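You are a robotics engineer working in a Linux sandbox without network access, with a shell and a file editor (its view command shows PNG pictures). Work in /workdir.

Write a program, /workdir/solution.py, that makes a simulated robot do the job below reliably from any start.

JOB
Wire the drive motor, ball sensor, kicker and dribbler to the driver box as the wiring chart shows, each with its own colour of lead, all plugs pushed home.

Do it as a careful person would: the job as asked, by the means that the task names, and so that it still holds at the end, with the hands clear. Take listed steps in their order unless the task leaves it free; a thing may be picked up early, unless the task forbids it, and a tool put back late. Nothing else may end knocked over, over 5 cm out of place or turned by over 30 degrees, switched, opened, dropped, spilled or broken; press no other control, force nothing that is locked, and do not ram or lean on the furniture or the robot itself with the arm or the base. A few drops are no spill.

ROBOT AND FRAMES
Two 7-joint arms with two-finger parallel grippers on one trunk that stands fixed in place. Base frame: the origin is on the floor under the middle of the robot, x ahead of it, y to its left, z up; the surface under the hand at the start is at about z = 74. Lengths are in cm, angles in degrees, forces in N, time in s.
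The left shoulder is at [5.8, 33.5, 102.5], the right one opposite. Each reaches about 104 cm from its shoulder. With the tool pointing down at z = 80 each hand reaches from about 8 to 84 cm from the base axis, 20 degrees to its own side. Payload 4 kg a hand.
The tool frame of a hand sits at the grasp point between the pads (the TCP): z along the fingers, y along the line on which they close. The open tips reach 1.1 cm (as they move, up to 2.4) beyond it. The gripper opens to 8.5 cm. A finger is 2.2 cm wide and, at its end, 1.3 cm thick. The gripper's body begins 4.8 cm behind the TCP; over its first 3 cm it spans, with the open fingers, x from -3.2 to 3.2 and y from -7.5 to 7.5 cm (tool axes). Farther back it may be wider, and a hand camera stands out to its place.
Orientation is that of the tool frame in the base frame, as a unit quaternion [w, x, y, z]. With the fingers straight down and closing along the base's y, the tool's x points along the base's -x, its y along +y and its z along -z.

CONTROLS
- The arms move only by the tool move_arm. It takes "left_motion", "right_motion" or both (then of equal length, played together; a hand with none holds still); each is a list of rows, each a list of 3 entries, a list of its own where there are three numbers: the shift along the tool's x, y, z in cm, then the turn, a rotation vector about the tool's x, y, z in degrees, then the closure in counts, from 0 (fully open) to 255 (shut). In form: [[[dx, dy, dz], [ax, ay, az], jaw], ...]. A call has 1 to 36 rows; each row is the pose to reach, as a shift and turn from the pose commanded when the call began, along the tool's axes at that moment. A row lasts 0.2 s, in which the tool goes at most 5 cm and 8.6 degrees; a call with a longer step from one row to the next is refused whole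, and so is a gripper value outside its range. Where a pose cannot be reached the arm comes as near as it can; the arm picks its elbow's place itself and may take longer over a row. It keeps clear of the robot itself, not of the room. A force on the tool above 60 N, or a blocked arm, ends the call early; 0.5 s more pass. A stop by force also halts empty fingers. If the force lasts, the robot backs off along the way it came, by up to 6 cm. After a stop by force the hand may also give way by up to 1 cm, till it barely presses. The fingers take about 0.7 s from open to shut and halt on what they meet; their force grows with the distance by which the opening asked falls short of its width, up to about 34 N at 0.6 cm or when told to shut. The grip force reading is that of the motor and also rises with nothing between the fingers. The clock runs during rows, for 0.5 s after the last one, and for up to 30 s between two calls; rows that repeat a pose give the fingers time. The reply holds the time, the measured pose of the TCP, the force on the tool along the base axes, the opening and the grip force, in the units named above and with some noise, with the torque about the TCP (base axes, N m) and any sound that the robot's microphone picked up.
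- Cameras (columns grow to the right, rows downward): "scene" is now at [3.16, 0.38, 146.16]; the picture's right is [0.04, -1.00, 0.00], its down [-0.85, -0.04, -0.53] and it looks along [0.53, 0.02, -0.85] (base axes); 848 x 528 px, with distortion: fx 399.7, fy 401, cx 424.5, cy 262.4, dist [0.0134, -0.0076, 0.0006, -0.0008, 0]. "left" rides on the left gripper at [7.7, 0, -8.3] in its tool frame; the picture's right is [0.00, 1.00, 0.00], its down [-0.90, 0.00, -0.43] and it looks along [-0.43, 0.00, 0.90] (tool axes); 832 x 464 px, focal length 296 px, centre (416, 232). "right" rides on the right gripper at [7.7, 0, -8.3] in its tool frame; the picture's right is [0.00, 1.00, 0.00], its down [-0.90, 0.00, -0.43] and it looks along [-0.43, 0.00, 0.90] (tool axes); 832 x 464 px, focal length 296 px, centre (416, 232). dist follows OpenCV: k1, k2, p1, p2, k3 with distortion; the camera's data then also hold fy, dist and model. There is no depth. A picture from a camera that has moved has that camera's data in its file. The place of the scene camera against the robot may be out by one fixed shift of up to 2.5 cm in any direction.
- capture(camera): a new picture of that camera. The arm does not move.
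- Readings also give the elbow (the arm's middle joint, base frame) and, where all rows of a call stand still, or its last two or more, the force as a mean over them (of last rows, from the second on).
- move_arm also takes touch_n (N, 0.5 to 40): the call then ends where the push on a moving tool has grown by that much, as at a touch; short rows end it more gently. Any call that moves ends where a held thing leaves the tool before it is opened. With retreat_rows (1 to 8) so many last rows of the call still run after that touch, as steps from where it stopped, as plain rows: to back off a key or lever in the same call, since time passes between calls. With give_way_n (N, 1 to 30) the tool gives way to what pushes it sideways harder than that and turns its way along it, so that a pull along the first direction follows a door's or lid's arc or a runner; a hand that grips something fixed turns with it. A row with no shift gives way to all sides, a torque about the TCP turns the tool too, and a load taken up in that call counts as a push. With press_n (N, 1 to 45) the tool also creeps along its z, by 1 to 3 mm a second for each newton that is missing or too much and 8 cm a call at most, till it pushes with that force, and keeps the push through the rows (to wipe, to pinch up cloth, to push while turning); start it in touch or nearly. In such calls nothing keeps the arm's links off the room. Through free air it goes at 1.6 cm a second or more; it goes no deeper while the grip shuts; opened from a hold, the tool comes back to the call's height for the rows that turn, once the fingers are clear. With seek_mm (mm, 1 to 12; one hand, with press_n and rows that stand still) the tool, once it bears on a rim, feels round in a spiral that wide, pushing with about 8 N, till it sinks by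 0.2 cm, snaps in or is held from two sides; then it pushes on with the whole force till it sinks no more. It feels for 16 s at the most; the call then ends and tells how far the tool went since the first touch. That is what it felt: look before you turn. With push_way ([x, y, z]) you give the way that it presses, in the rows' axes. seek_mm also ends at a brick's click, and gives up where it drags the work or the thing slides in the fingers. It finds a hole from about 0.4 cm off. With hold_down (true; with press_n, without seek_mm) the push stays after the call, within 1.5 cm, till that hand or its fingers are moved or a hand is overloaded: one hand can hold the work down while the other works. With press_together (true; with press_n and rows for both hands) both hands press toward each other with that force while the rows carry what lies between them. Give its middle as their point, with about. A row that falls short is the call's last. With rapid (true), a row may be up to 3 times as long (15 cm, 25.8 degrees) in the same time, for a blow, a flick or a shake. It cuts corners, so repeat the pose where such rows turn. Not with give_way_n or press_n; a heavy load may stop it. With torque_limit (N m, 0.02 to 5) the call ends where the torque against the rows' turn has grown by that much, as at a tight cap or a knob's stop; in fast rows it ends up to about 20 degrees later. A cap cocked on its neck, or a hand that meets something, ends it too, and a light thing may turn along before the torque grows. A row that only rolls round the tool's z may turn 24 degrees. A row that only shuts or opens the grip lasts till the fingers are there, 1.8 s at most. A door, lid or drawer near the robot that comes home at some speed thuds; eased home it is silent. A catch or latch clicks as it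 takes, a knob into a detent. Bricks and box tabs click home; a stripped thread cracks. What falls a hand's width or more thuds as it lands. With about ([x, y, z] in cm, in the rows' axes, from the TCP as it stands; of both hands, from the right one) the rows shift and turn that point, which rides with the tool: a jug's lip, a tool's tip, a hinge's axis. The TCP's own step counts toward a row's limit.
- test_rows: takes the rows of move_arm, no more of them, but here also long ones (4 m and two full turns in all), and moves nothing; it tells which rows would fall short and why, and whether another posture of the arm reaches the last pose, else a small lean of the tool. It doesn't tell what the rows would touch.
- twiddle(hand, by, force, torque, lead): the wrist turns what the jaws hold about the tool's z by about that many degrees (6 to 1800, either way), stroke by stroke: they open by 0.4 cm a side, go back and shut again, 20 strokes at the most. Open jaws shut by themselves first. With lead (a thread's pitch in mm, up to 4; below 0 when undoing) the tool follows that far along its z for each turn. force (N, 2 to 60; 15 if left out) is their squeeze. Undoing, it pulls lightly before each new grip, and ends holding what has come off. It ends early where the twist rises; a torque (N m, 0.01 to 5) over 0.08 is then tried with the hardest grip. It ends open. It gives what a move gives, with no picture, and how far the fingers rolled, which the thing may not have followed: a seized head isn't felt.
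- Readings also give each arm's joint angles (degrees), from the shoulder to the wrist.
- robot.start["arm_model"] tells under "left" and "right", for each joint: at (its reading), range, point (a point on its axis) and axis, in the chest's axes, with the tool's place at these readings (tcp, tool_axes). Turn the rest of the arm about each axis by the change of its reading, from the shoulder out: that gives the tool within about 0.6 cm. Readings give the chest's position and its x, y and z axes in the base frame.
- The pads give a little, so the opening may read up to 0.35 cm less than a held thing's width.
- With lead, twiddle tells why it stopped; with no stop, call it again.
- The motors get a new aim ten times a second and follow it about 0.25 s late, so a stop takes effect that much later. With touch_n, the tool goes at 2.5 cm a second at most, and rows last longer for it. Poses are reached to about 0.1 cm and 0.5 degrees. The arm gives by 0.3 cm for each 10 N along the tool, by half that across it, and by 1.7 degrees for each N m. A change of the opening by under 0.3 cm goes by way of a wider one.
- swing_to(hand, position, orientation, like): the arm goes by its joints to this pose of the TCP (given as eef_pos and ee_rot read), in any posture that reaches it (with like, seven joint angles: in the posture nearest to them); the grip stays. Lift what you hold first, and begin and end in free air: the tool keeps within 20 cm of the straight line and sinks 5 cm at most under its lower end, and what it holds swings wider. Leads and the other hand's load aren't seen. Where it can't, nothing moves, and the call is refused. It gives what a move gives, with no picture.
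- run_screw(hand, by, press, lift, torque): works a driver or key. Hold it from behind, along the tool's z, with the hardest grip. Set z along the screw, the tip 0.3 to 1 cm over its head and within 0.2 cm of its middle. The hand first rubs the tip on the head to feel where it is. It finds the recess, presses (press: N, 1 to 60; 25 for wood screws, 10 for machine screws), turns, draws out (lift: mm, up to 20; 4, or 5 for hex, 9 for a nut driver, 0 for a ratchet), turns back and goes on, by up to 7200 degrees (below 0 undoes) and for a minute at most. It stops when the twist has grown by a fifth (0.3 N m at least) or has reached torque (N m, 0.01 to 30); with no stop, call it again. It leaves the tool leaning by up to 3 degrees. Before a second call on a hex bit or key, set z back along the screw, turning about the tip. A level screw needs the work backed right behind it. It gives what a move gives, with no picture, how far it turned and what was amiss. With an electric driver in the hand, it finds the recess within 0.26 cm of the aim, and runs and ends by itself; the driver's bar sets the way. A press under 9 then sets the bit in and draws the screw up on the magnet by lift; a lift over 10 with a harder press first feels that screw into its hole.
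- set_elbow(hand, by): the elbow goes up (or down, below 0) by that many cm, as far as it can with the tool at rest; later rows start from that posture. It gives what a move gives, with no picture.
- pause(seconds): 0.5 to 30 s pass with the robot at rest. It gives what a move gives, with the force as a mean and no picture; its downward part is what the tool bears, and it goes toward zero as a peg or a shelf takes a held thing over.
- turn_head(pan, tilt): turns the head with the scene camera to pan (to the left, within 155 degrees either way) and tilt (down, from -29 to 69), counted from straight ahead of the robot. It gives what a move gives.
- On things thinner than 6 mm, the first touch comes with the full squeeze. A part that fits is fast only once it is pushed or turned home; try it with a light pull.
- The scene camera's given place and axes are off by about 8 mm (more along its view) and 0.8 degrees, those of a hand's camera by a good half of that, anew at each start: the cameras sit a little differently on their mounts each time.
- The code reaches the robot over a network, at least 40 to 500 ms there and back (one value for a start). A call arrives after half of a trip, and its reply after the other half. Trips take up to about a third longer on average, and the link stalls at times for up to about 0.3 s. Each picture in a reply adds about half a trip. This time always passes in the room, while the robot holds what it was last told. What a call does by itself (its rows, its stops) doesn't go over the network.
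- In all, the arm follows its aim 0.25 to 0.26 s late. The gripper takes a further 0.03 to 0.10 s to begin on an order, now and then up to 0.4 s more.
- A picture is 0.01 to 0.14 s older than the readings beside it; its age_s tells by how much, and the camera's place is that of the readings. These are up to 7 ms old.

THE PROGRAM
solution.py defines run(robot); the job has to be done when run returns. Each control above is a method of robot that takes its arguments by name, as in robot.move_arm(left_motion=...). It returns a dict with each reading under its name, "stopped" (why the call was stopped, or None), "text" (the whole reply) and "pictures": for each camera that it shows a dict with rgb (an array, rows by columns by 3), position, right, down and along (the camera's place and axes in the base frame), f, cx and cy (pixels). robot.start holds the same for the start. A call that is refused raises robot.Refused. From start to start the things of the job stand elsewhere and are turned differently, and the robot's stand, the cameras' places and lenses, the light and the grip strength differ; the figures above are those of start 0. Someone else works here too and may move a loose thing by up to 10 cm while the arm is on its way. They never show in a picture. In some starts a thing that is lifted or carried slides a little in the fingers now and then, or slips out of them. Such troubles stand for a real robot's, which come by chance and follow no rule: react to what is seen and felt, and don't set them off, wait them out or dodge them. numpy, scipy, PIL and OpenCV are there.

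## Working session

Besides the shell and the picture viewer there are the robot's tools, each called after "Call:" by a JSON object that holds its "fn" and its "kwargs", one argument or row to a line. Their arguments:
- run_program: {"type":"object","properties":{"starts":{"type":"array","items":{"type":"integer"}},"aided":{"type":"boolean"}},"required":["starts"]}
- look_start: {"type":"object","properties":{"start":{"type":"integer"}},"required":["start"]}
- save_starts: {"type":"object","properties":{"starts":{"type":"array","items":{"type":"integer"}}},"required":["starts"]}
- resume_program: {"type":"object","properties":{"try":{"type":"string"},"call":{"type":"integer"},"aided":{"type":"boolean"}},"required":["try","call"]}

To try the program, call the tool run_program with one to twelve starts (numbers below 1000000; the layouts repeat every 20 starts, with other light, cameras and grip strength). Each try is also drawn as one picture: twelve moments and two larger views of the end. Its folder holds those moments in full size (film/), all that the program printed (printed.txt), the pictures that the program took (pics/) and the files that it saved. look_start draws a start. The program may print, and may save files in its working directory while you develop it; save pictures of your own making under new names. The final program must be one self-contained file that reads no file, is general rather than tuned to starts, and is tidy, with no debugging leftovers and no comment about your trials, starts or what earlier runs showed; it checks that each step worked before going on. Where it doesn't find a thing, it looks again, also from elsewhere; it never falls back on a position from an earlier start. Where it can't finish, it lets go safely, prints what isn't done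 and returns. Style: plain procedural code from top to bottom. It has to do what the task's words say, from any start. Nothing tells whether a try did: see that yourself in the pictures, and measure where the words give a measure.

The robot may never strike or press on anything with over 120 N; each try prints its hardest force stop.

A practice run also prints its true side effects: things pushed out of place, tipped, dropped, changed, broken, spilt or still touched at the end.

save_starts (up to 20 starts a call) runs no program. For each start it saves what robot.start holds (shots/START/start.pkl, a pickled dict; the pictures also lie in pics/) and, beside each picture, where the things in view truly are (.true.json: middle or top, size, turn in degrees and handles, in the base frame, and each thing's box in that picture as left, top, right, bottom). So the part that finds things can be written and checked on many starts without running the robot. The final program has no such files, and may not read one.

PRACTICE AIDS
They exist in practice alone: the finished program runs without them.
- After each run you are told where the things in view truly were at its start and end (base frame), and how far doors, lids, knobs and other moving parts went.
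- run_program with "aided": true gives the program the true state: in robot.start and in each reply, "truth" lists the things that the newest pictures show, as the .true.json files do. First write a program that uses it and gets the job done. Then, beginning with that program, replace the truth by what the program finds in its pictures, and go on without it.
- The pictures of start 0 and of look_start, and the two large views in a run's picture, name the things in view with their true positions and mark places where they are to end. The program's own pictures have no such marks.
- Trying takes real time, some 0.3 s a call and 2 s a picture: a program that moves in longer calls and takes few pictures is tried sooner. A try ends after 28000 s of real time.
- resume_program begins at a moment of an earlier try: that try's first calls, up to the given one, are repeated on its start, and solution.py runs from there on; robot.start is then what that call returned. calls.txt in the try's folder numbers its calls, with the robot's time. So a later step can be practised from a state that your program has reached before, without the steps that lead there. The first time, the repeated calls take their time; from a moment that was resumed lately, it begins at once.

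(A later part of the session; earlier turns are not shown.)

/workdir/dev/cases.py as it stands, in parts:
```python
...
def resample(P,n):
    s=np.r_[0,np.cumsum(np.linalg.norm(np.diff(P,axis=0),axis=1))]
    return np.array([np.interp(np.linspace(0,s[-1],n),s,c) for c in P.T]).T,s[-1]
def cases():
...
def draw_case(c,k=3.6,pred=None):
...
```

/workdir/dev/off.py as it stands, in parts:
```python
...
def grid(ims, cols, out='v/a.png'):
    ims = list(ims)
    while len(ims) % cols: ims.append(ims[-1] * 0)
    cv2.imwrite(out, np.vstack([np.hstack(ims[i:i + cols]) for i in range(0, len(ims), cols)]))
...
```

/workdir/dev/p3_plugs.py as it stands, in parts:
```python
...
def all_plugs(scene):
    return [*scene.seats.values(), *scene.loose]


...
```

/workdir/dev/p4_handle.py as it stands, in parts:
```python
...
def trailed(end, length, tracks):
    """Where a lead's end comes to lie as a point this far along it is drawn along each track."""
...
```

View /workdir/v/a.png

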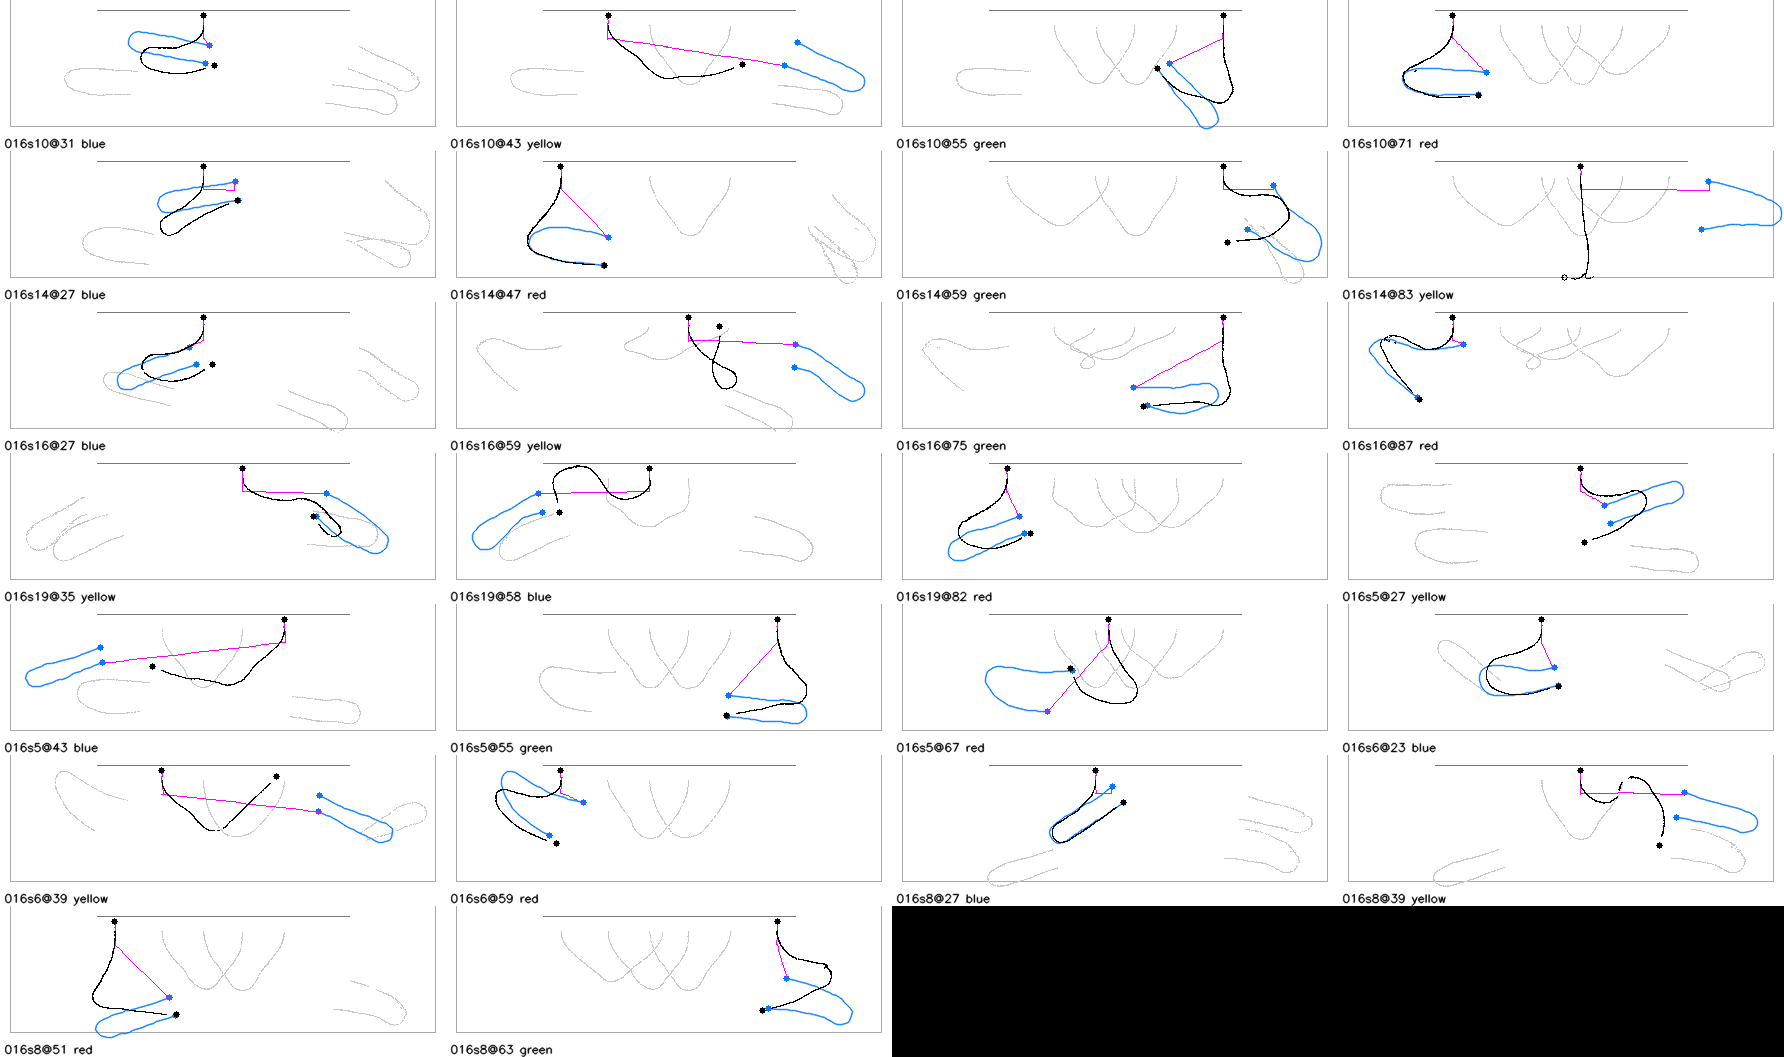

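```bash
cd /workdir; python3 - <<'EOF'
__name__='x'
exec(open('/workdir/dev/cases.py').read())
C=[c for c in cases() if c.kind=='drag' and c.name.startswith('016')]
print(len(C))
grid([draw_case(c) for c in C[:36]],4)
EOF
```

```text
42
```

View /workdir/v/a.png

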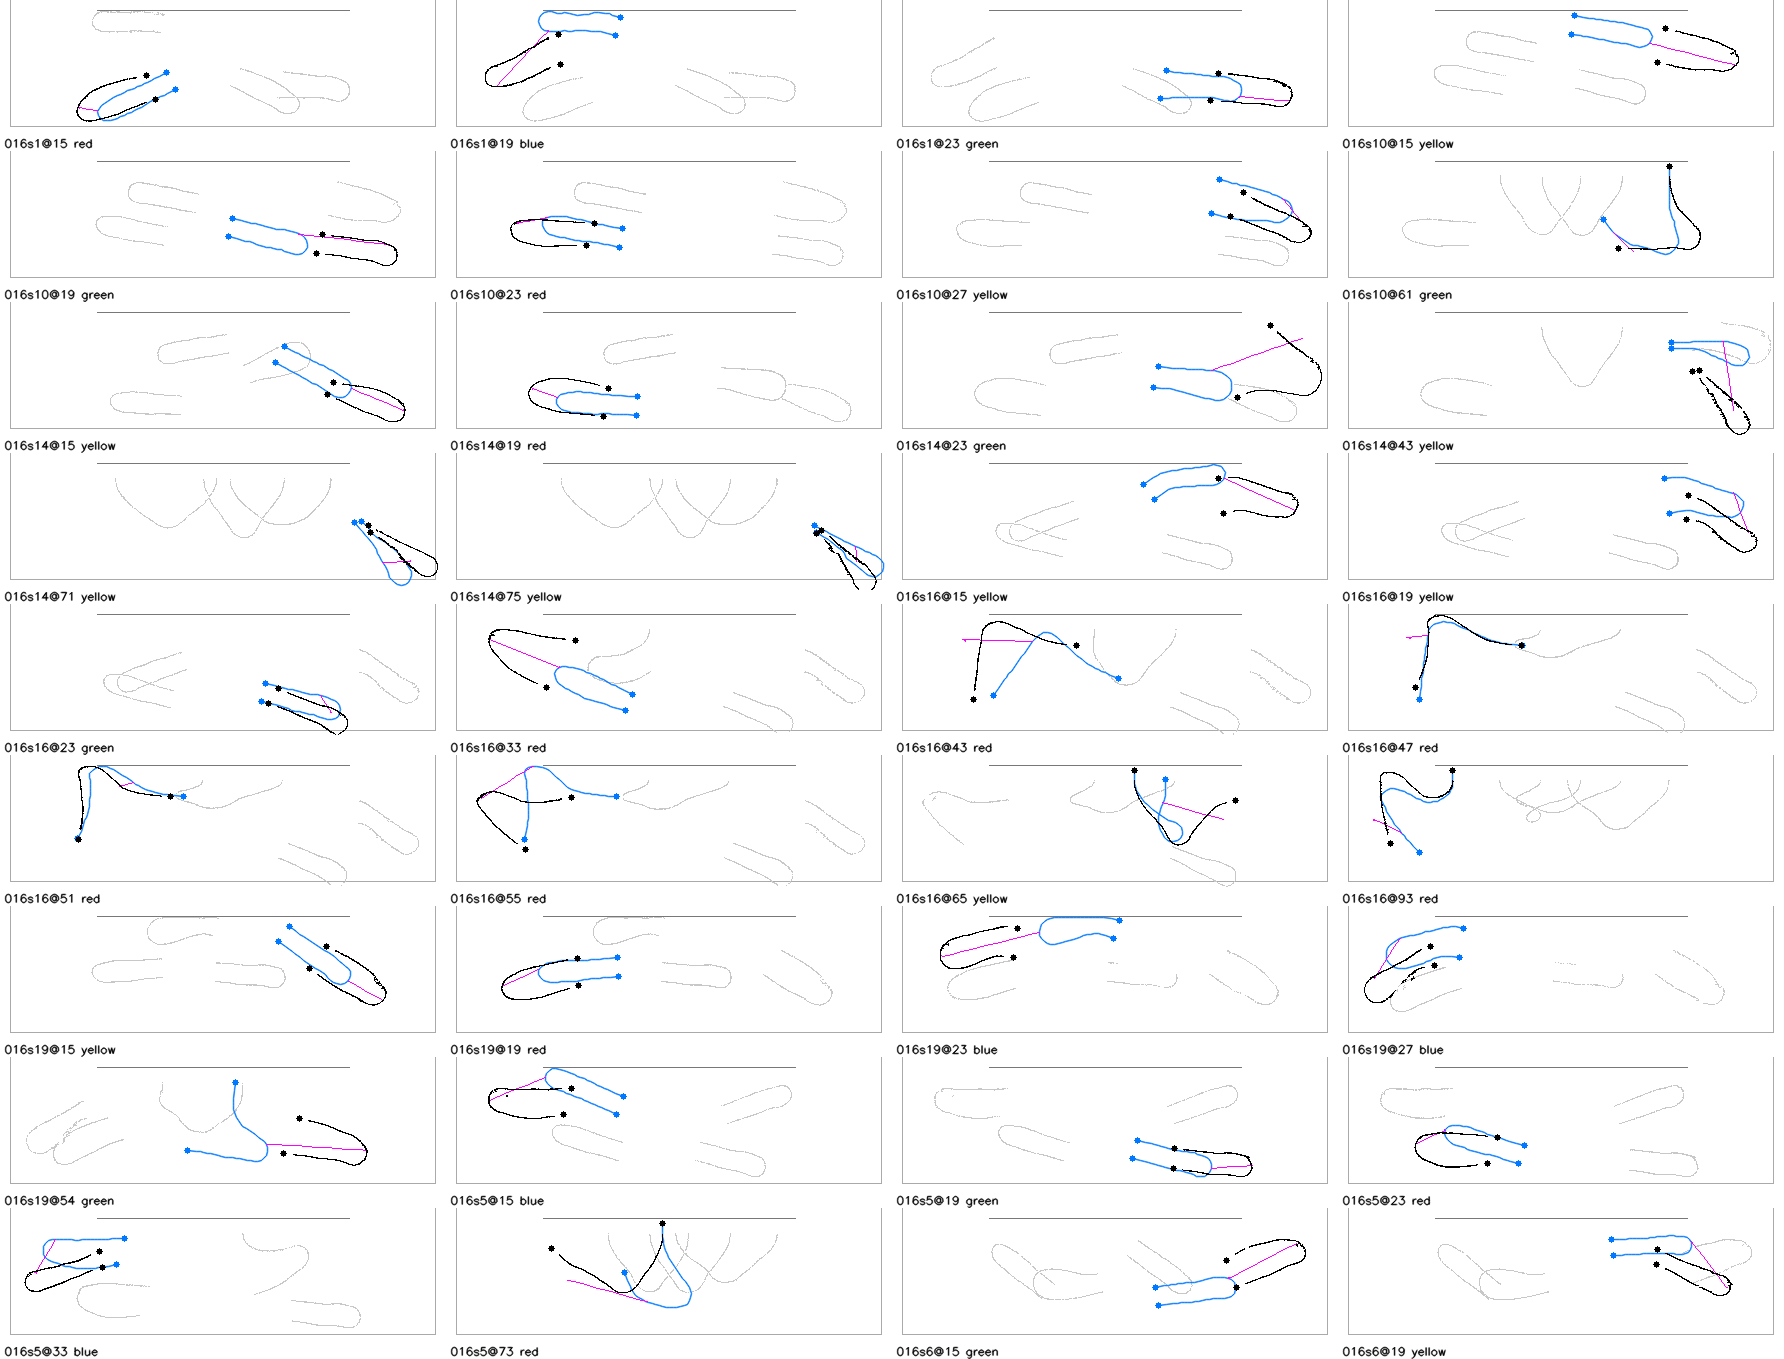

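```bash
cd /workdir; cat > dev/rod.py <<'EOF'
__name__='x'
exec(open('/workdir/dev/cases.py').read())
N=20; L=47.5; SEG=L/N
def angles_of(P):
    d=np.diff(P[:,:2],axis=0); return np.unwrap(np.arctan2(d[:,1],d[:,0]))
def sim(P,g,track,yaws,prm,seated_end,lift,iters=3):
    """P (N+1,2) nodes; g index of gripped segment; track (T,C,2) of its middle; yaws (T,C) change"""
    th0=angles_of(P); C=track.shape[1]
    th=np.tile(th0,(C,1))
    j=np.arange(N+1)[:,None]; i=np.arange(N)[None]
    A=SEG*((i<j)*1.0-(i<g)-0.5*(i==g))     # node j = grip + A @ dirs
    s=(np.arange(N+1)-g-0.5)*SEG
    f=np.ones(N+1)*SEG*prm['f']; f[[0,-1]]=prm['f']*prm['plug']
    off=np.abs(s)<lift
    lifted=(f*off).sum(); f=f*(1-off)
    k0=np.diff(th0); mid=np.arange(1,N)*SEG-L/2
    shape=np.exp(-(mid/prm['w'])**2/2); sense=np.sign(k0@shape)
    rest=prm['b']*k0+prm['a']*sense*np.pi*shape/shape.sum()
    D=np.diff(np.eye(N),axis=0); stiff=np.ones(N-1)/SEG; stiff[[0,-1]]*=2
    K=D.T@(stiff[:,None]*D)
    z=lambda th:np.exp(1j*th)
    tr=track[...,0]+1j*track[...,1]
    p=tr[0][:,None]+z(th)@A.T; anchor=p[:,-1].copy()
    dth=np.zeros_like(th)
    for t in range(1,len(tr)):
        prev,pth=p,th.copy()
        th=th+0.7*dth
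        for it in range(iters):
            p=tr[t][:,None]+z(th)@A.T
            d=p-prev
            w=f/np.maximum(np.abs(d),prm['eps'])
            if seated_end: w[:,-1]=1.0; d[:,-1]=p[:,-1]-anchor
            dk=np.diff(th-pth); wk=prm['m']/np.maximum(np.abs(dk),0.004)
            M=np.einsum('cj,ja,jb->cab',w,A,A,optimize=True)*np.cos(th[:,:,None]-th[:,None])+K+np.einsum('cj,ja,jb->cab',wk,D,D,optimize=True)+0.02*np.eye(N)
            G=(((w*d)@A)*np.conj(1j*z(th))).real+(stiff*(np.diff(th)-rest)+wk*dk)@D
            M[:,g,g]+=50; G[:,g]+=50*(th[:,g]-th0[g]-yaws[t])
            if seated_end: M[:,-1,-1]+=50; G[:,-1]+=50*(th[:,-1]-th0[-1])
            th=th-np.clip(np.linalg.solve(M,G[...,None])[...,0],-.3,.3)
        dth=th-pth
        p=tr[t][:,None]+z(th)@A.T
    return np.stack([p.real,p.imag],-1)
def prep(c):
    P,_=resample(c.P,N+1); P=P[:,:2]
    H=c.H; pos=np.array([h[0] for h in H])[:,:2]; yaw=np.unwrap(np.radians([h[1] for h in H])); yaw-=yaw[0]
    run=np.r_[0,np.cumsum(np.linalg.norm(np.diff(pos,axis=0),axis=1)+8*np.abs(np.diff(yaw)))]
    u=np.linspace(0,run[-1],max(int(run[-1]/1.5),4))
    pos=np.array([np.interp(u,run,x) for x in pos.T]).T; yaw=np.interp(u,run,yaw)
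    if c.seated and np.linalg.norm(P[0]-[-1.4,P[0,1]])<.5 and c.p.centre[2]>3: P=P[::-1]
    m=(P[1:]+P[:-1])/2; g=np.linalg.norm(m-pos[0],axis=1).argmin()
    c.nodes,c.g,c.track,c.yaws=P,g,(pos-pos[0]+m[g])[:,None],yaw[:,None]
    c.after=np.array([p.centre[:2] for p in all_plugs(c.b) if p.colour==c.colour and p.quality>.5])
    c.balls=c.b.cables[c.colour][:,:2]
    # did others move?
    c.others=max([min([np.linalg.norm(p.centre-q.centre) for q in all_plugs(c.b) if q.colour==p.colour]+[9]) for p in all_plugs(c.a) if p.colour!=c.colour and p.quality>.5]+[0])
    return c
def predict(c,prm): return sim(c.nodes,c.g,c.track,c.yaws,prm,c.seated,prm['lc'] if c.kind=='carry' else prm['ld'])[0]
def err(c,Q):
    return min(np.linalg.norm(Q[[0,-1]]-a,axis=1).max() for a in (c.after,c.after[::-1]))
def good_cases():
    return [c for c in map(prep,cases()) if len(c.after)==2 and c.others<1.5 and (c.kind=='drag' or (c.seated==0 and sum(s.colour==c.colour for s in c.b.seats.values())==1))]
PRM=dict(f=1e-3,plug=8.,a=.5,b=.2,w=3.5,m=0.005,lc=14.,ld=5.,eps=.05)
EOF
cat > /tmp/fit.py <<'EOF'
exec(open('/workdir/dev/rod.py').read())
import time
C=good_cases(); print(len(C),sum(c.kind=='drag' for c in C))
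def trail(c):
    ends=[]
    for e,l in ((c.nodes[0],(c.g+.5)*SEG),(c.nodes[-1],(N-c.g-.5)*SEG)):
        ends.append(trailed(np.r_[e,0],l,np.dstack([c.track,0*c.track[...,:1]]))[0,:2])
    return np.array(ends)
for kind in('carry','drag'): print('trail',kind,np.percentile([err(c,trail(c)) for c in C if c.kind==kind],[50,75,90]))
def score(prm):
    e=np.array([err(c,predict(c,prm)) for c in C]); return np.log(1+e/1.5).mean(),e
t=time.time(); best,e=score(PRM); print(best,time.time()-t); prm=dict(PRM)
for rnd,fac in enumerate((2,1.5,1.3,1.15)):
    for k in ('f','plug','a','b','m','w','lc','ld'):
        for d in (fac,1/fac):
            imp=False
            while True:
                q=dict(prm); q[k]*=d; s,e2=score(q)
                if s<best-1e-4: best,prm,e,imp=s,q,e2,True
                else: break
            if imp: break
    print(round(best,3),{k:float('%.3g'%v) for k,v in prm.items()},[np.percentile([x for x,c in zip(e,C) if c.kind==kind],[50,75,90]) for kind in('carry','drag')],flush=True)
EOF
OMP_NUM_THREADS=1 timeout 570 python3 /tmp/fit.py
```

```text
94 56
trail carry [2.12 4.24 9.08]
trail drag [4.   5.44 8.28]
0.8924180490441378 2.0787577629089355
0.839 {'f': 0.001, 'plug': 16.0, 'a': 1.0, 'b': 0.2, 'w': 3.5, 'm': 0.02, 'lc': 28.0, 'ld': 10.0, 'eps': 0.05} [array([1.4 , 2.42, 6.03]), array([1.94, 2.62, 3.73])]
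0.82 {'f': 0.001, 'plug': 16.0, 'a': 0.667, 'b': 0.45, 'w': 3.5, 'm': 0.02, 'lc': 28.0, 'ld': 10.0, 'eps': 0.05} [array([1.36, 2.52, 6.33]), array([1.82, 2.43, 3.49])]
0.803 {'f': 0.001, 'plug': 16.0, 'a': 0.513, 'b': 0.45, 'w': 4.55, 'm': 0.0338, 'lc': 28.0, 'ld': 10.0, 'eps': 0.05} [array([1.38, 2.6 , 7.  ]), array([1.61, 2.25, 3.35])]
0.794 {'f': 0.00087, 'plug': 18.4, 'a': 0.446, 'b': 0.45, 'w': 5.23, 'm': 0.0389, 'lc': 28.0, 'ld': 10.0, 'eps': 0.05} [array([1.39, 2.51, 7.36]), array([1.51, 2.03, 3.41])]
```

```bash
cd /workdir; cat > /tmp/show.py <<'EOF'
exec(open('/workdir/dev/rod.py').read())
prm={'f': 0.00087, 'plug': 18.4, 'a': 0.446, 'b': 0.45, 'w': 5.23, 'm': 0.0389, 'lc': 28.0, 'ld': 10.0, 'eps': 0.05}
A=[prep(c) for c in cases()]
sel=[c for c in A if c.name in('016s14@83','016s6@45')]
C=good_cases()
C.sort(key=lambda c:-err(c,predict(c,prm)))
grid([draw_case(c,pred=predict(c,prm)) for c in sel+C[:22]],4)
EOF
python3 /tmp/show.py
```

```text
(no output)
```

View /workdir/v/a.png

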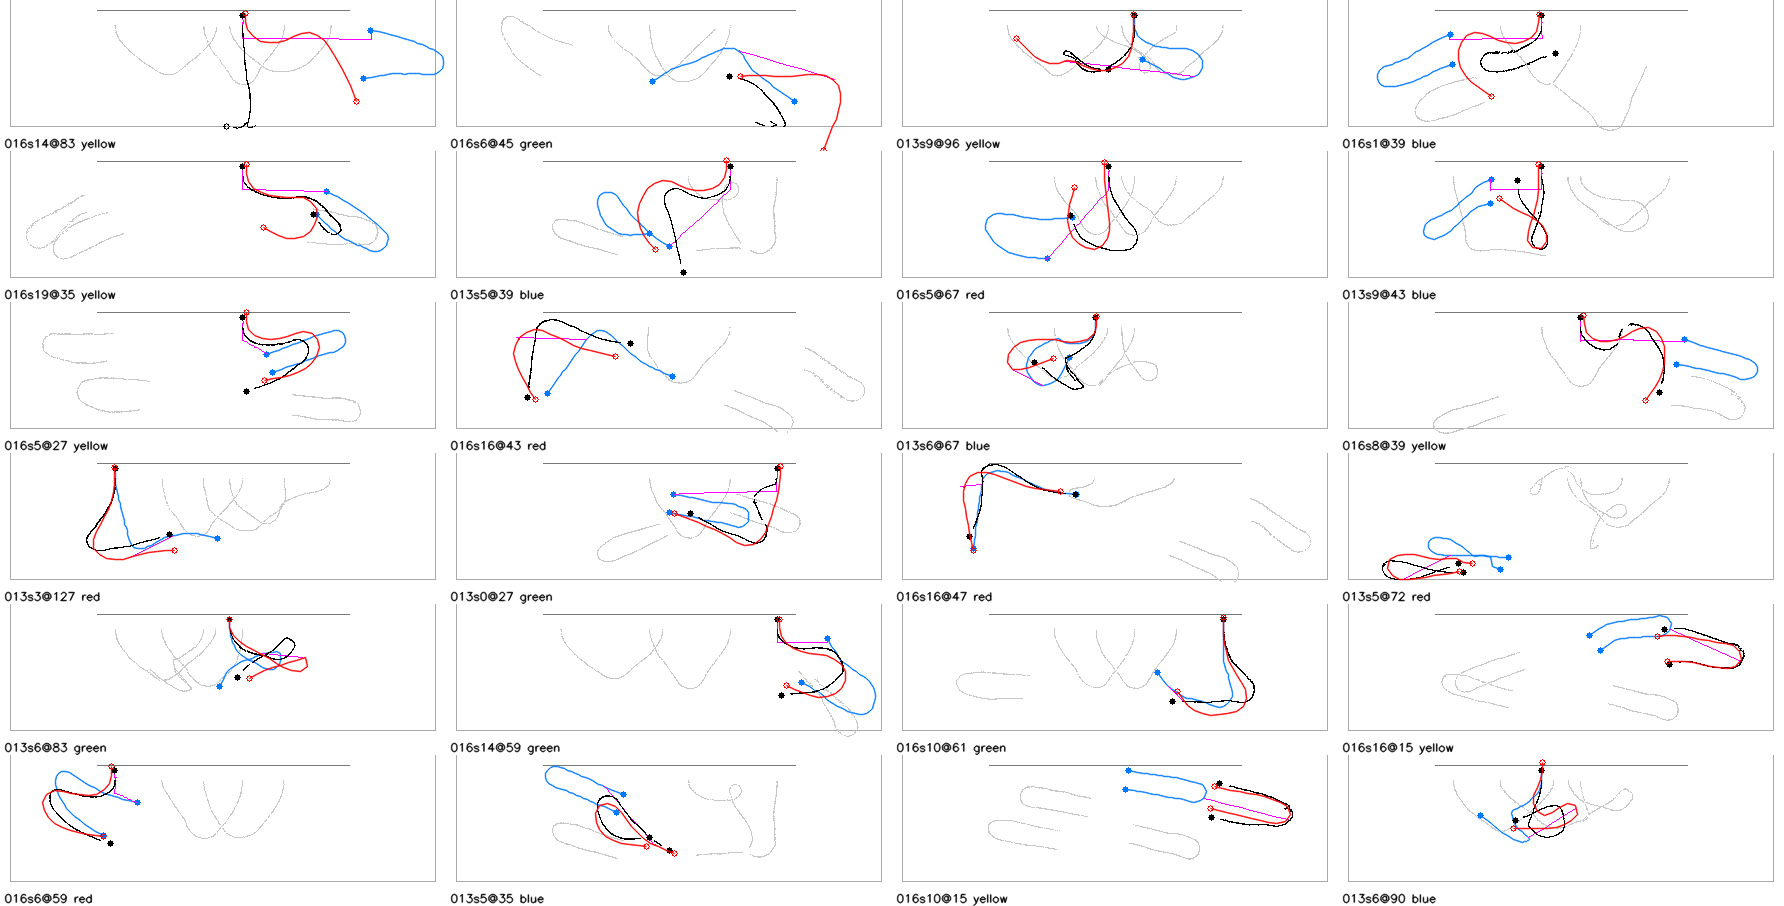

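```bash
cd /workdir; sed -i 's|int(run\[-1\]/1.5)|int(run[-1]/2)+2|' dev/rod.py; cat > /tmp/fit2.py <<'EOF'
exec(open('/workdir/dev/rod.py').read())
C=good_cases()
base={'f': 0.00087, 'plug': 18.4, 'a': 0.446, 'b': 0.45, 'w': 5.23, 'm': 0.0389, 'lc': 28.0, 'ld': 10.0, 'eps': 0.05}
def score(prm):
    e=np.array([err(c,predict(c,prm)) for c in C]); return np.log(1+e/1.5).mean(),e
V={'nolift':(dict(lc=0,ld=0,f=0.0003,plug=50),('f','plug','a','b','m')),
   'nolift_noa':(dict(lc=0,ld=0,f=0.0003,plug=50,a=0,b=.8),('f','plug','b','m')),
   'nolift_nom':(dict(lc=0,ld=0,f=0.0003,plug=50,m=0),('f','plug','a','b')),
   'nolift_nob':(dict(lc=0,ld=0,f=0.0003,plug=50,b=0,a=.9),('f','plug','a','m','w')),
   'nolift_noa_nom':(dict(lc=0,ld=0,f=0.0003,plug=50,a=0,b=.8,m=0),('f','plug','b')),
   'full':({},('f','plug','a','b','m'))}
for name in sys.argv[1:]:
    ch,keys=V[name]; prm={**base,**ch}; best,e=score(prm)
    for fac in (1.6,1.25,1.1):
        for k in keys:
            for d in (fac,1/fac):
                imp=False
                while True:
                    q=dict(prm); q[k]*=d; s,e2=score(q)
                    if s<best-1e-3: best,prm,e,imp=s,q,e2,True
                    else: break
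                if imp: break
    print(name,round(best,3),{k:float('%.3g'%prm[k]) for k in keys},[np.percentile([x for x,c in zip(e,C) if c.kind==kind],[50,75,90]) for kind in('carry','drag')],flush=True)
EOF
export OMP_NUM_THREADS=1; (timeout 560 python3 /tmp/fit2.py nolift nolift_noa nolift_nom & timeout 560 python3 /tmp/fit2.py full nolift_nob nolift_noa_nom; wait)
```

```text
nolift 0.799 {'f': 0.00048, 'plug': 31.2, 'a': 0.405, 'b': 0.562, 'm': 0.0243} [array([1.38, 3.15, 8.99]), array([1.5 , 2.1 , 3.13])]
full 0.791 {'f': 0.00087, 'plug': 18.4, 'a': 0.405, 'b': 0.45, 'm': 0.0389} [array([1.35, 2.53, 7.39]), array([1.44, 2.02, 3.45])]
nolift_noa 0.81 {'f': 0.000349, 'plug': 62.5, 'b': 0.727, 'm': 0.0389} [array([1.37, 3.59, 8.47]), array([1.54, 2.11, 3.3 ])]
nolift_nob 0.82 {'f': 0.0003, 'plug': 80.0, 'a': 0.9, 'm': 0.0622, 'w': 4.75} [array([1.47, 3.55, 6.33]), array([1.67, 1.98, 3.61])]
nolift_noa_nom 0.802 {'f': 0.0003, 'plug': 44.0, 'b': 0.8} [array([ 1.37,  2.49, 10.77]), array([1.47, 2.18, 3.66])]
nolift_nom 0.794 {'f': 0.000218, 'plug': 62.5, 'a': 0.491, 'b': 0.45} [array([1.38, 3.1 , 6.81]), array([1.43, 2.13, 3.22])]
```

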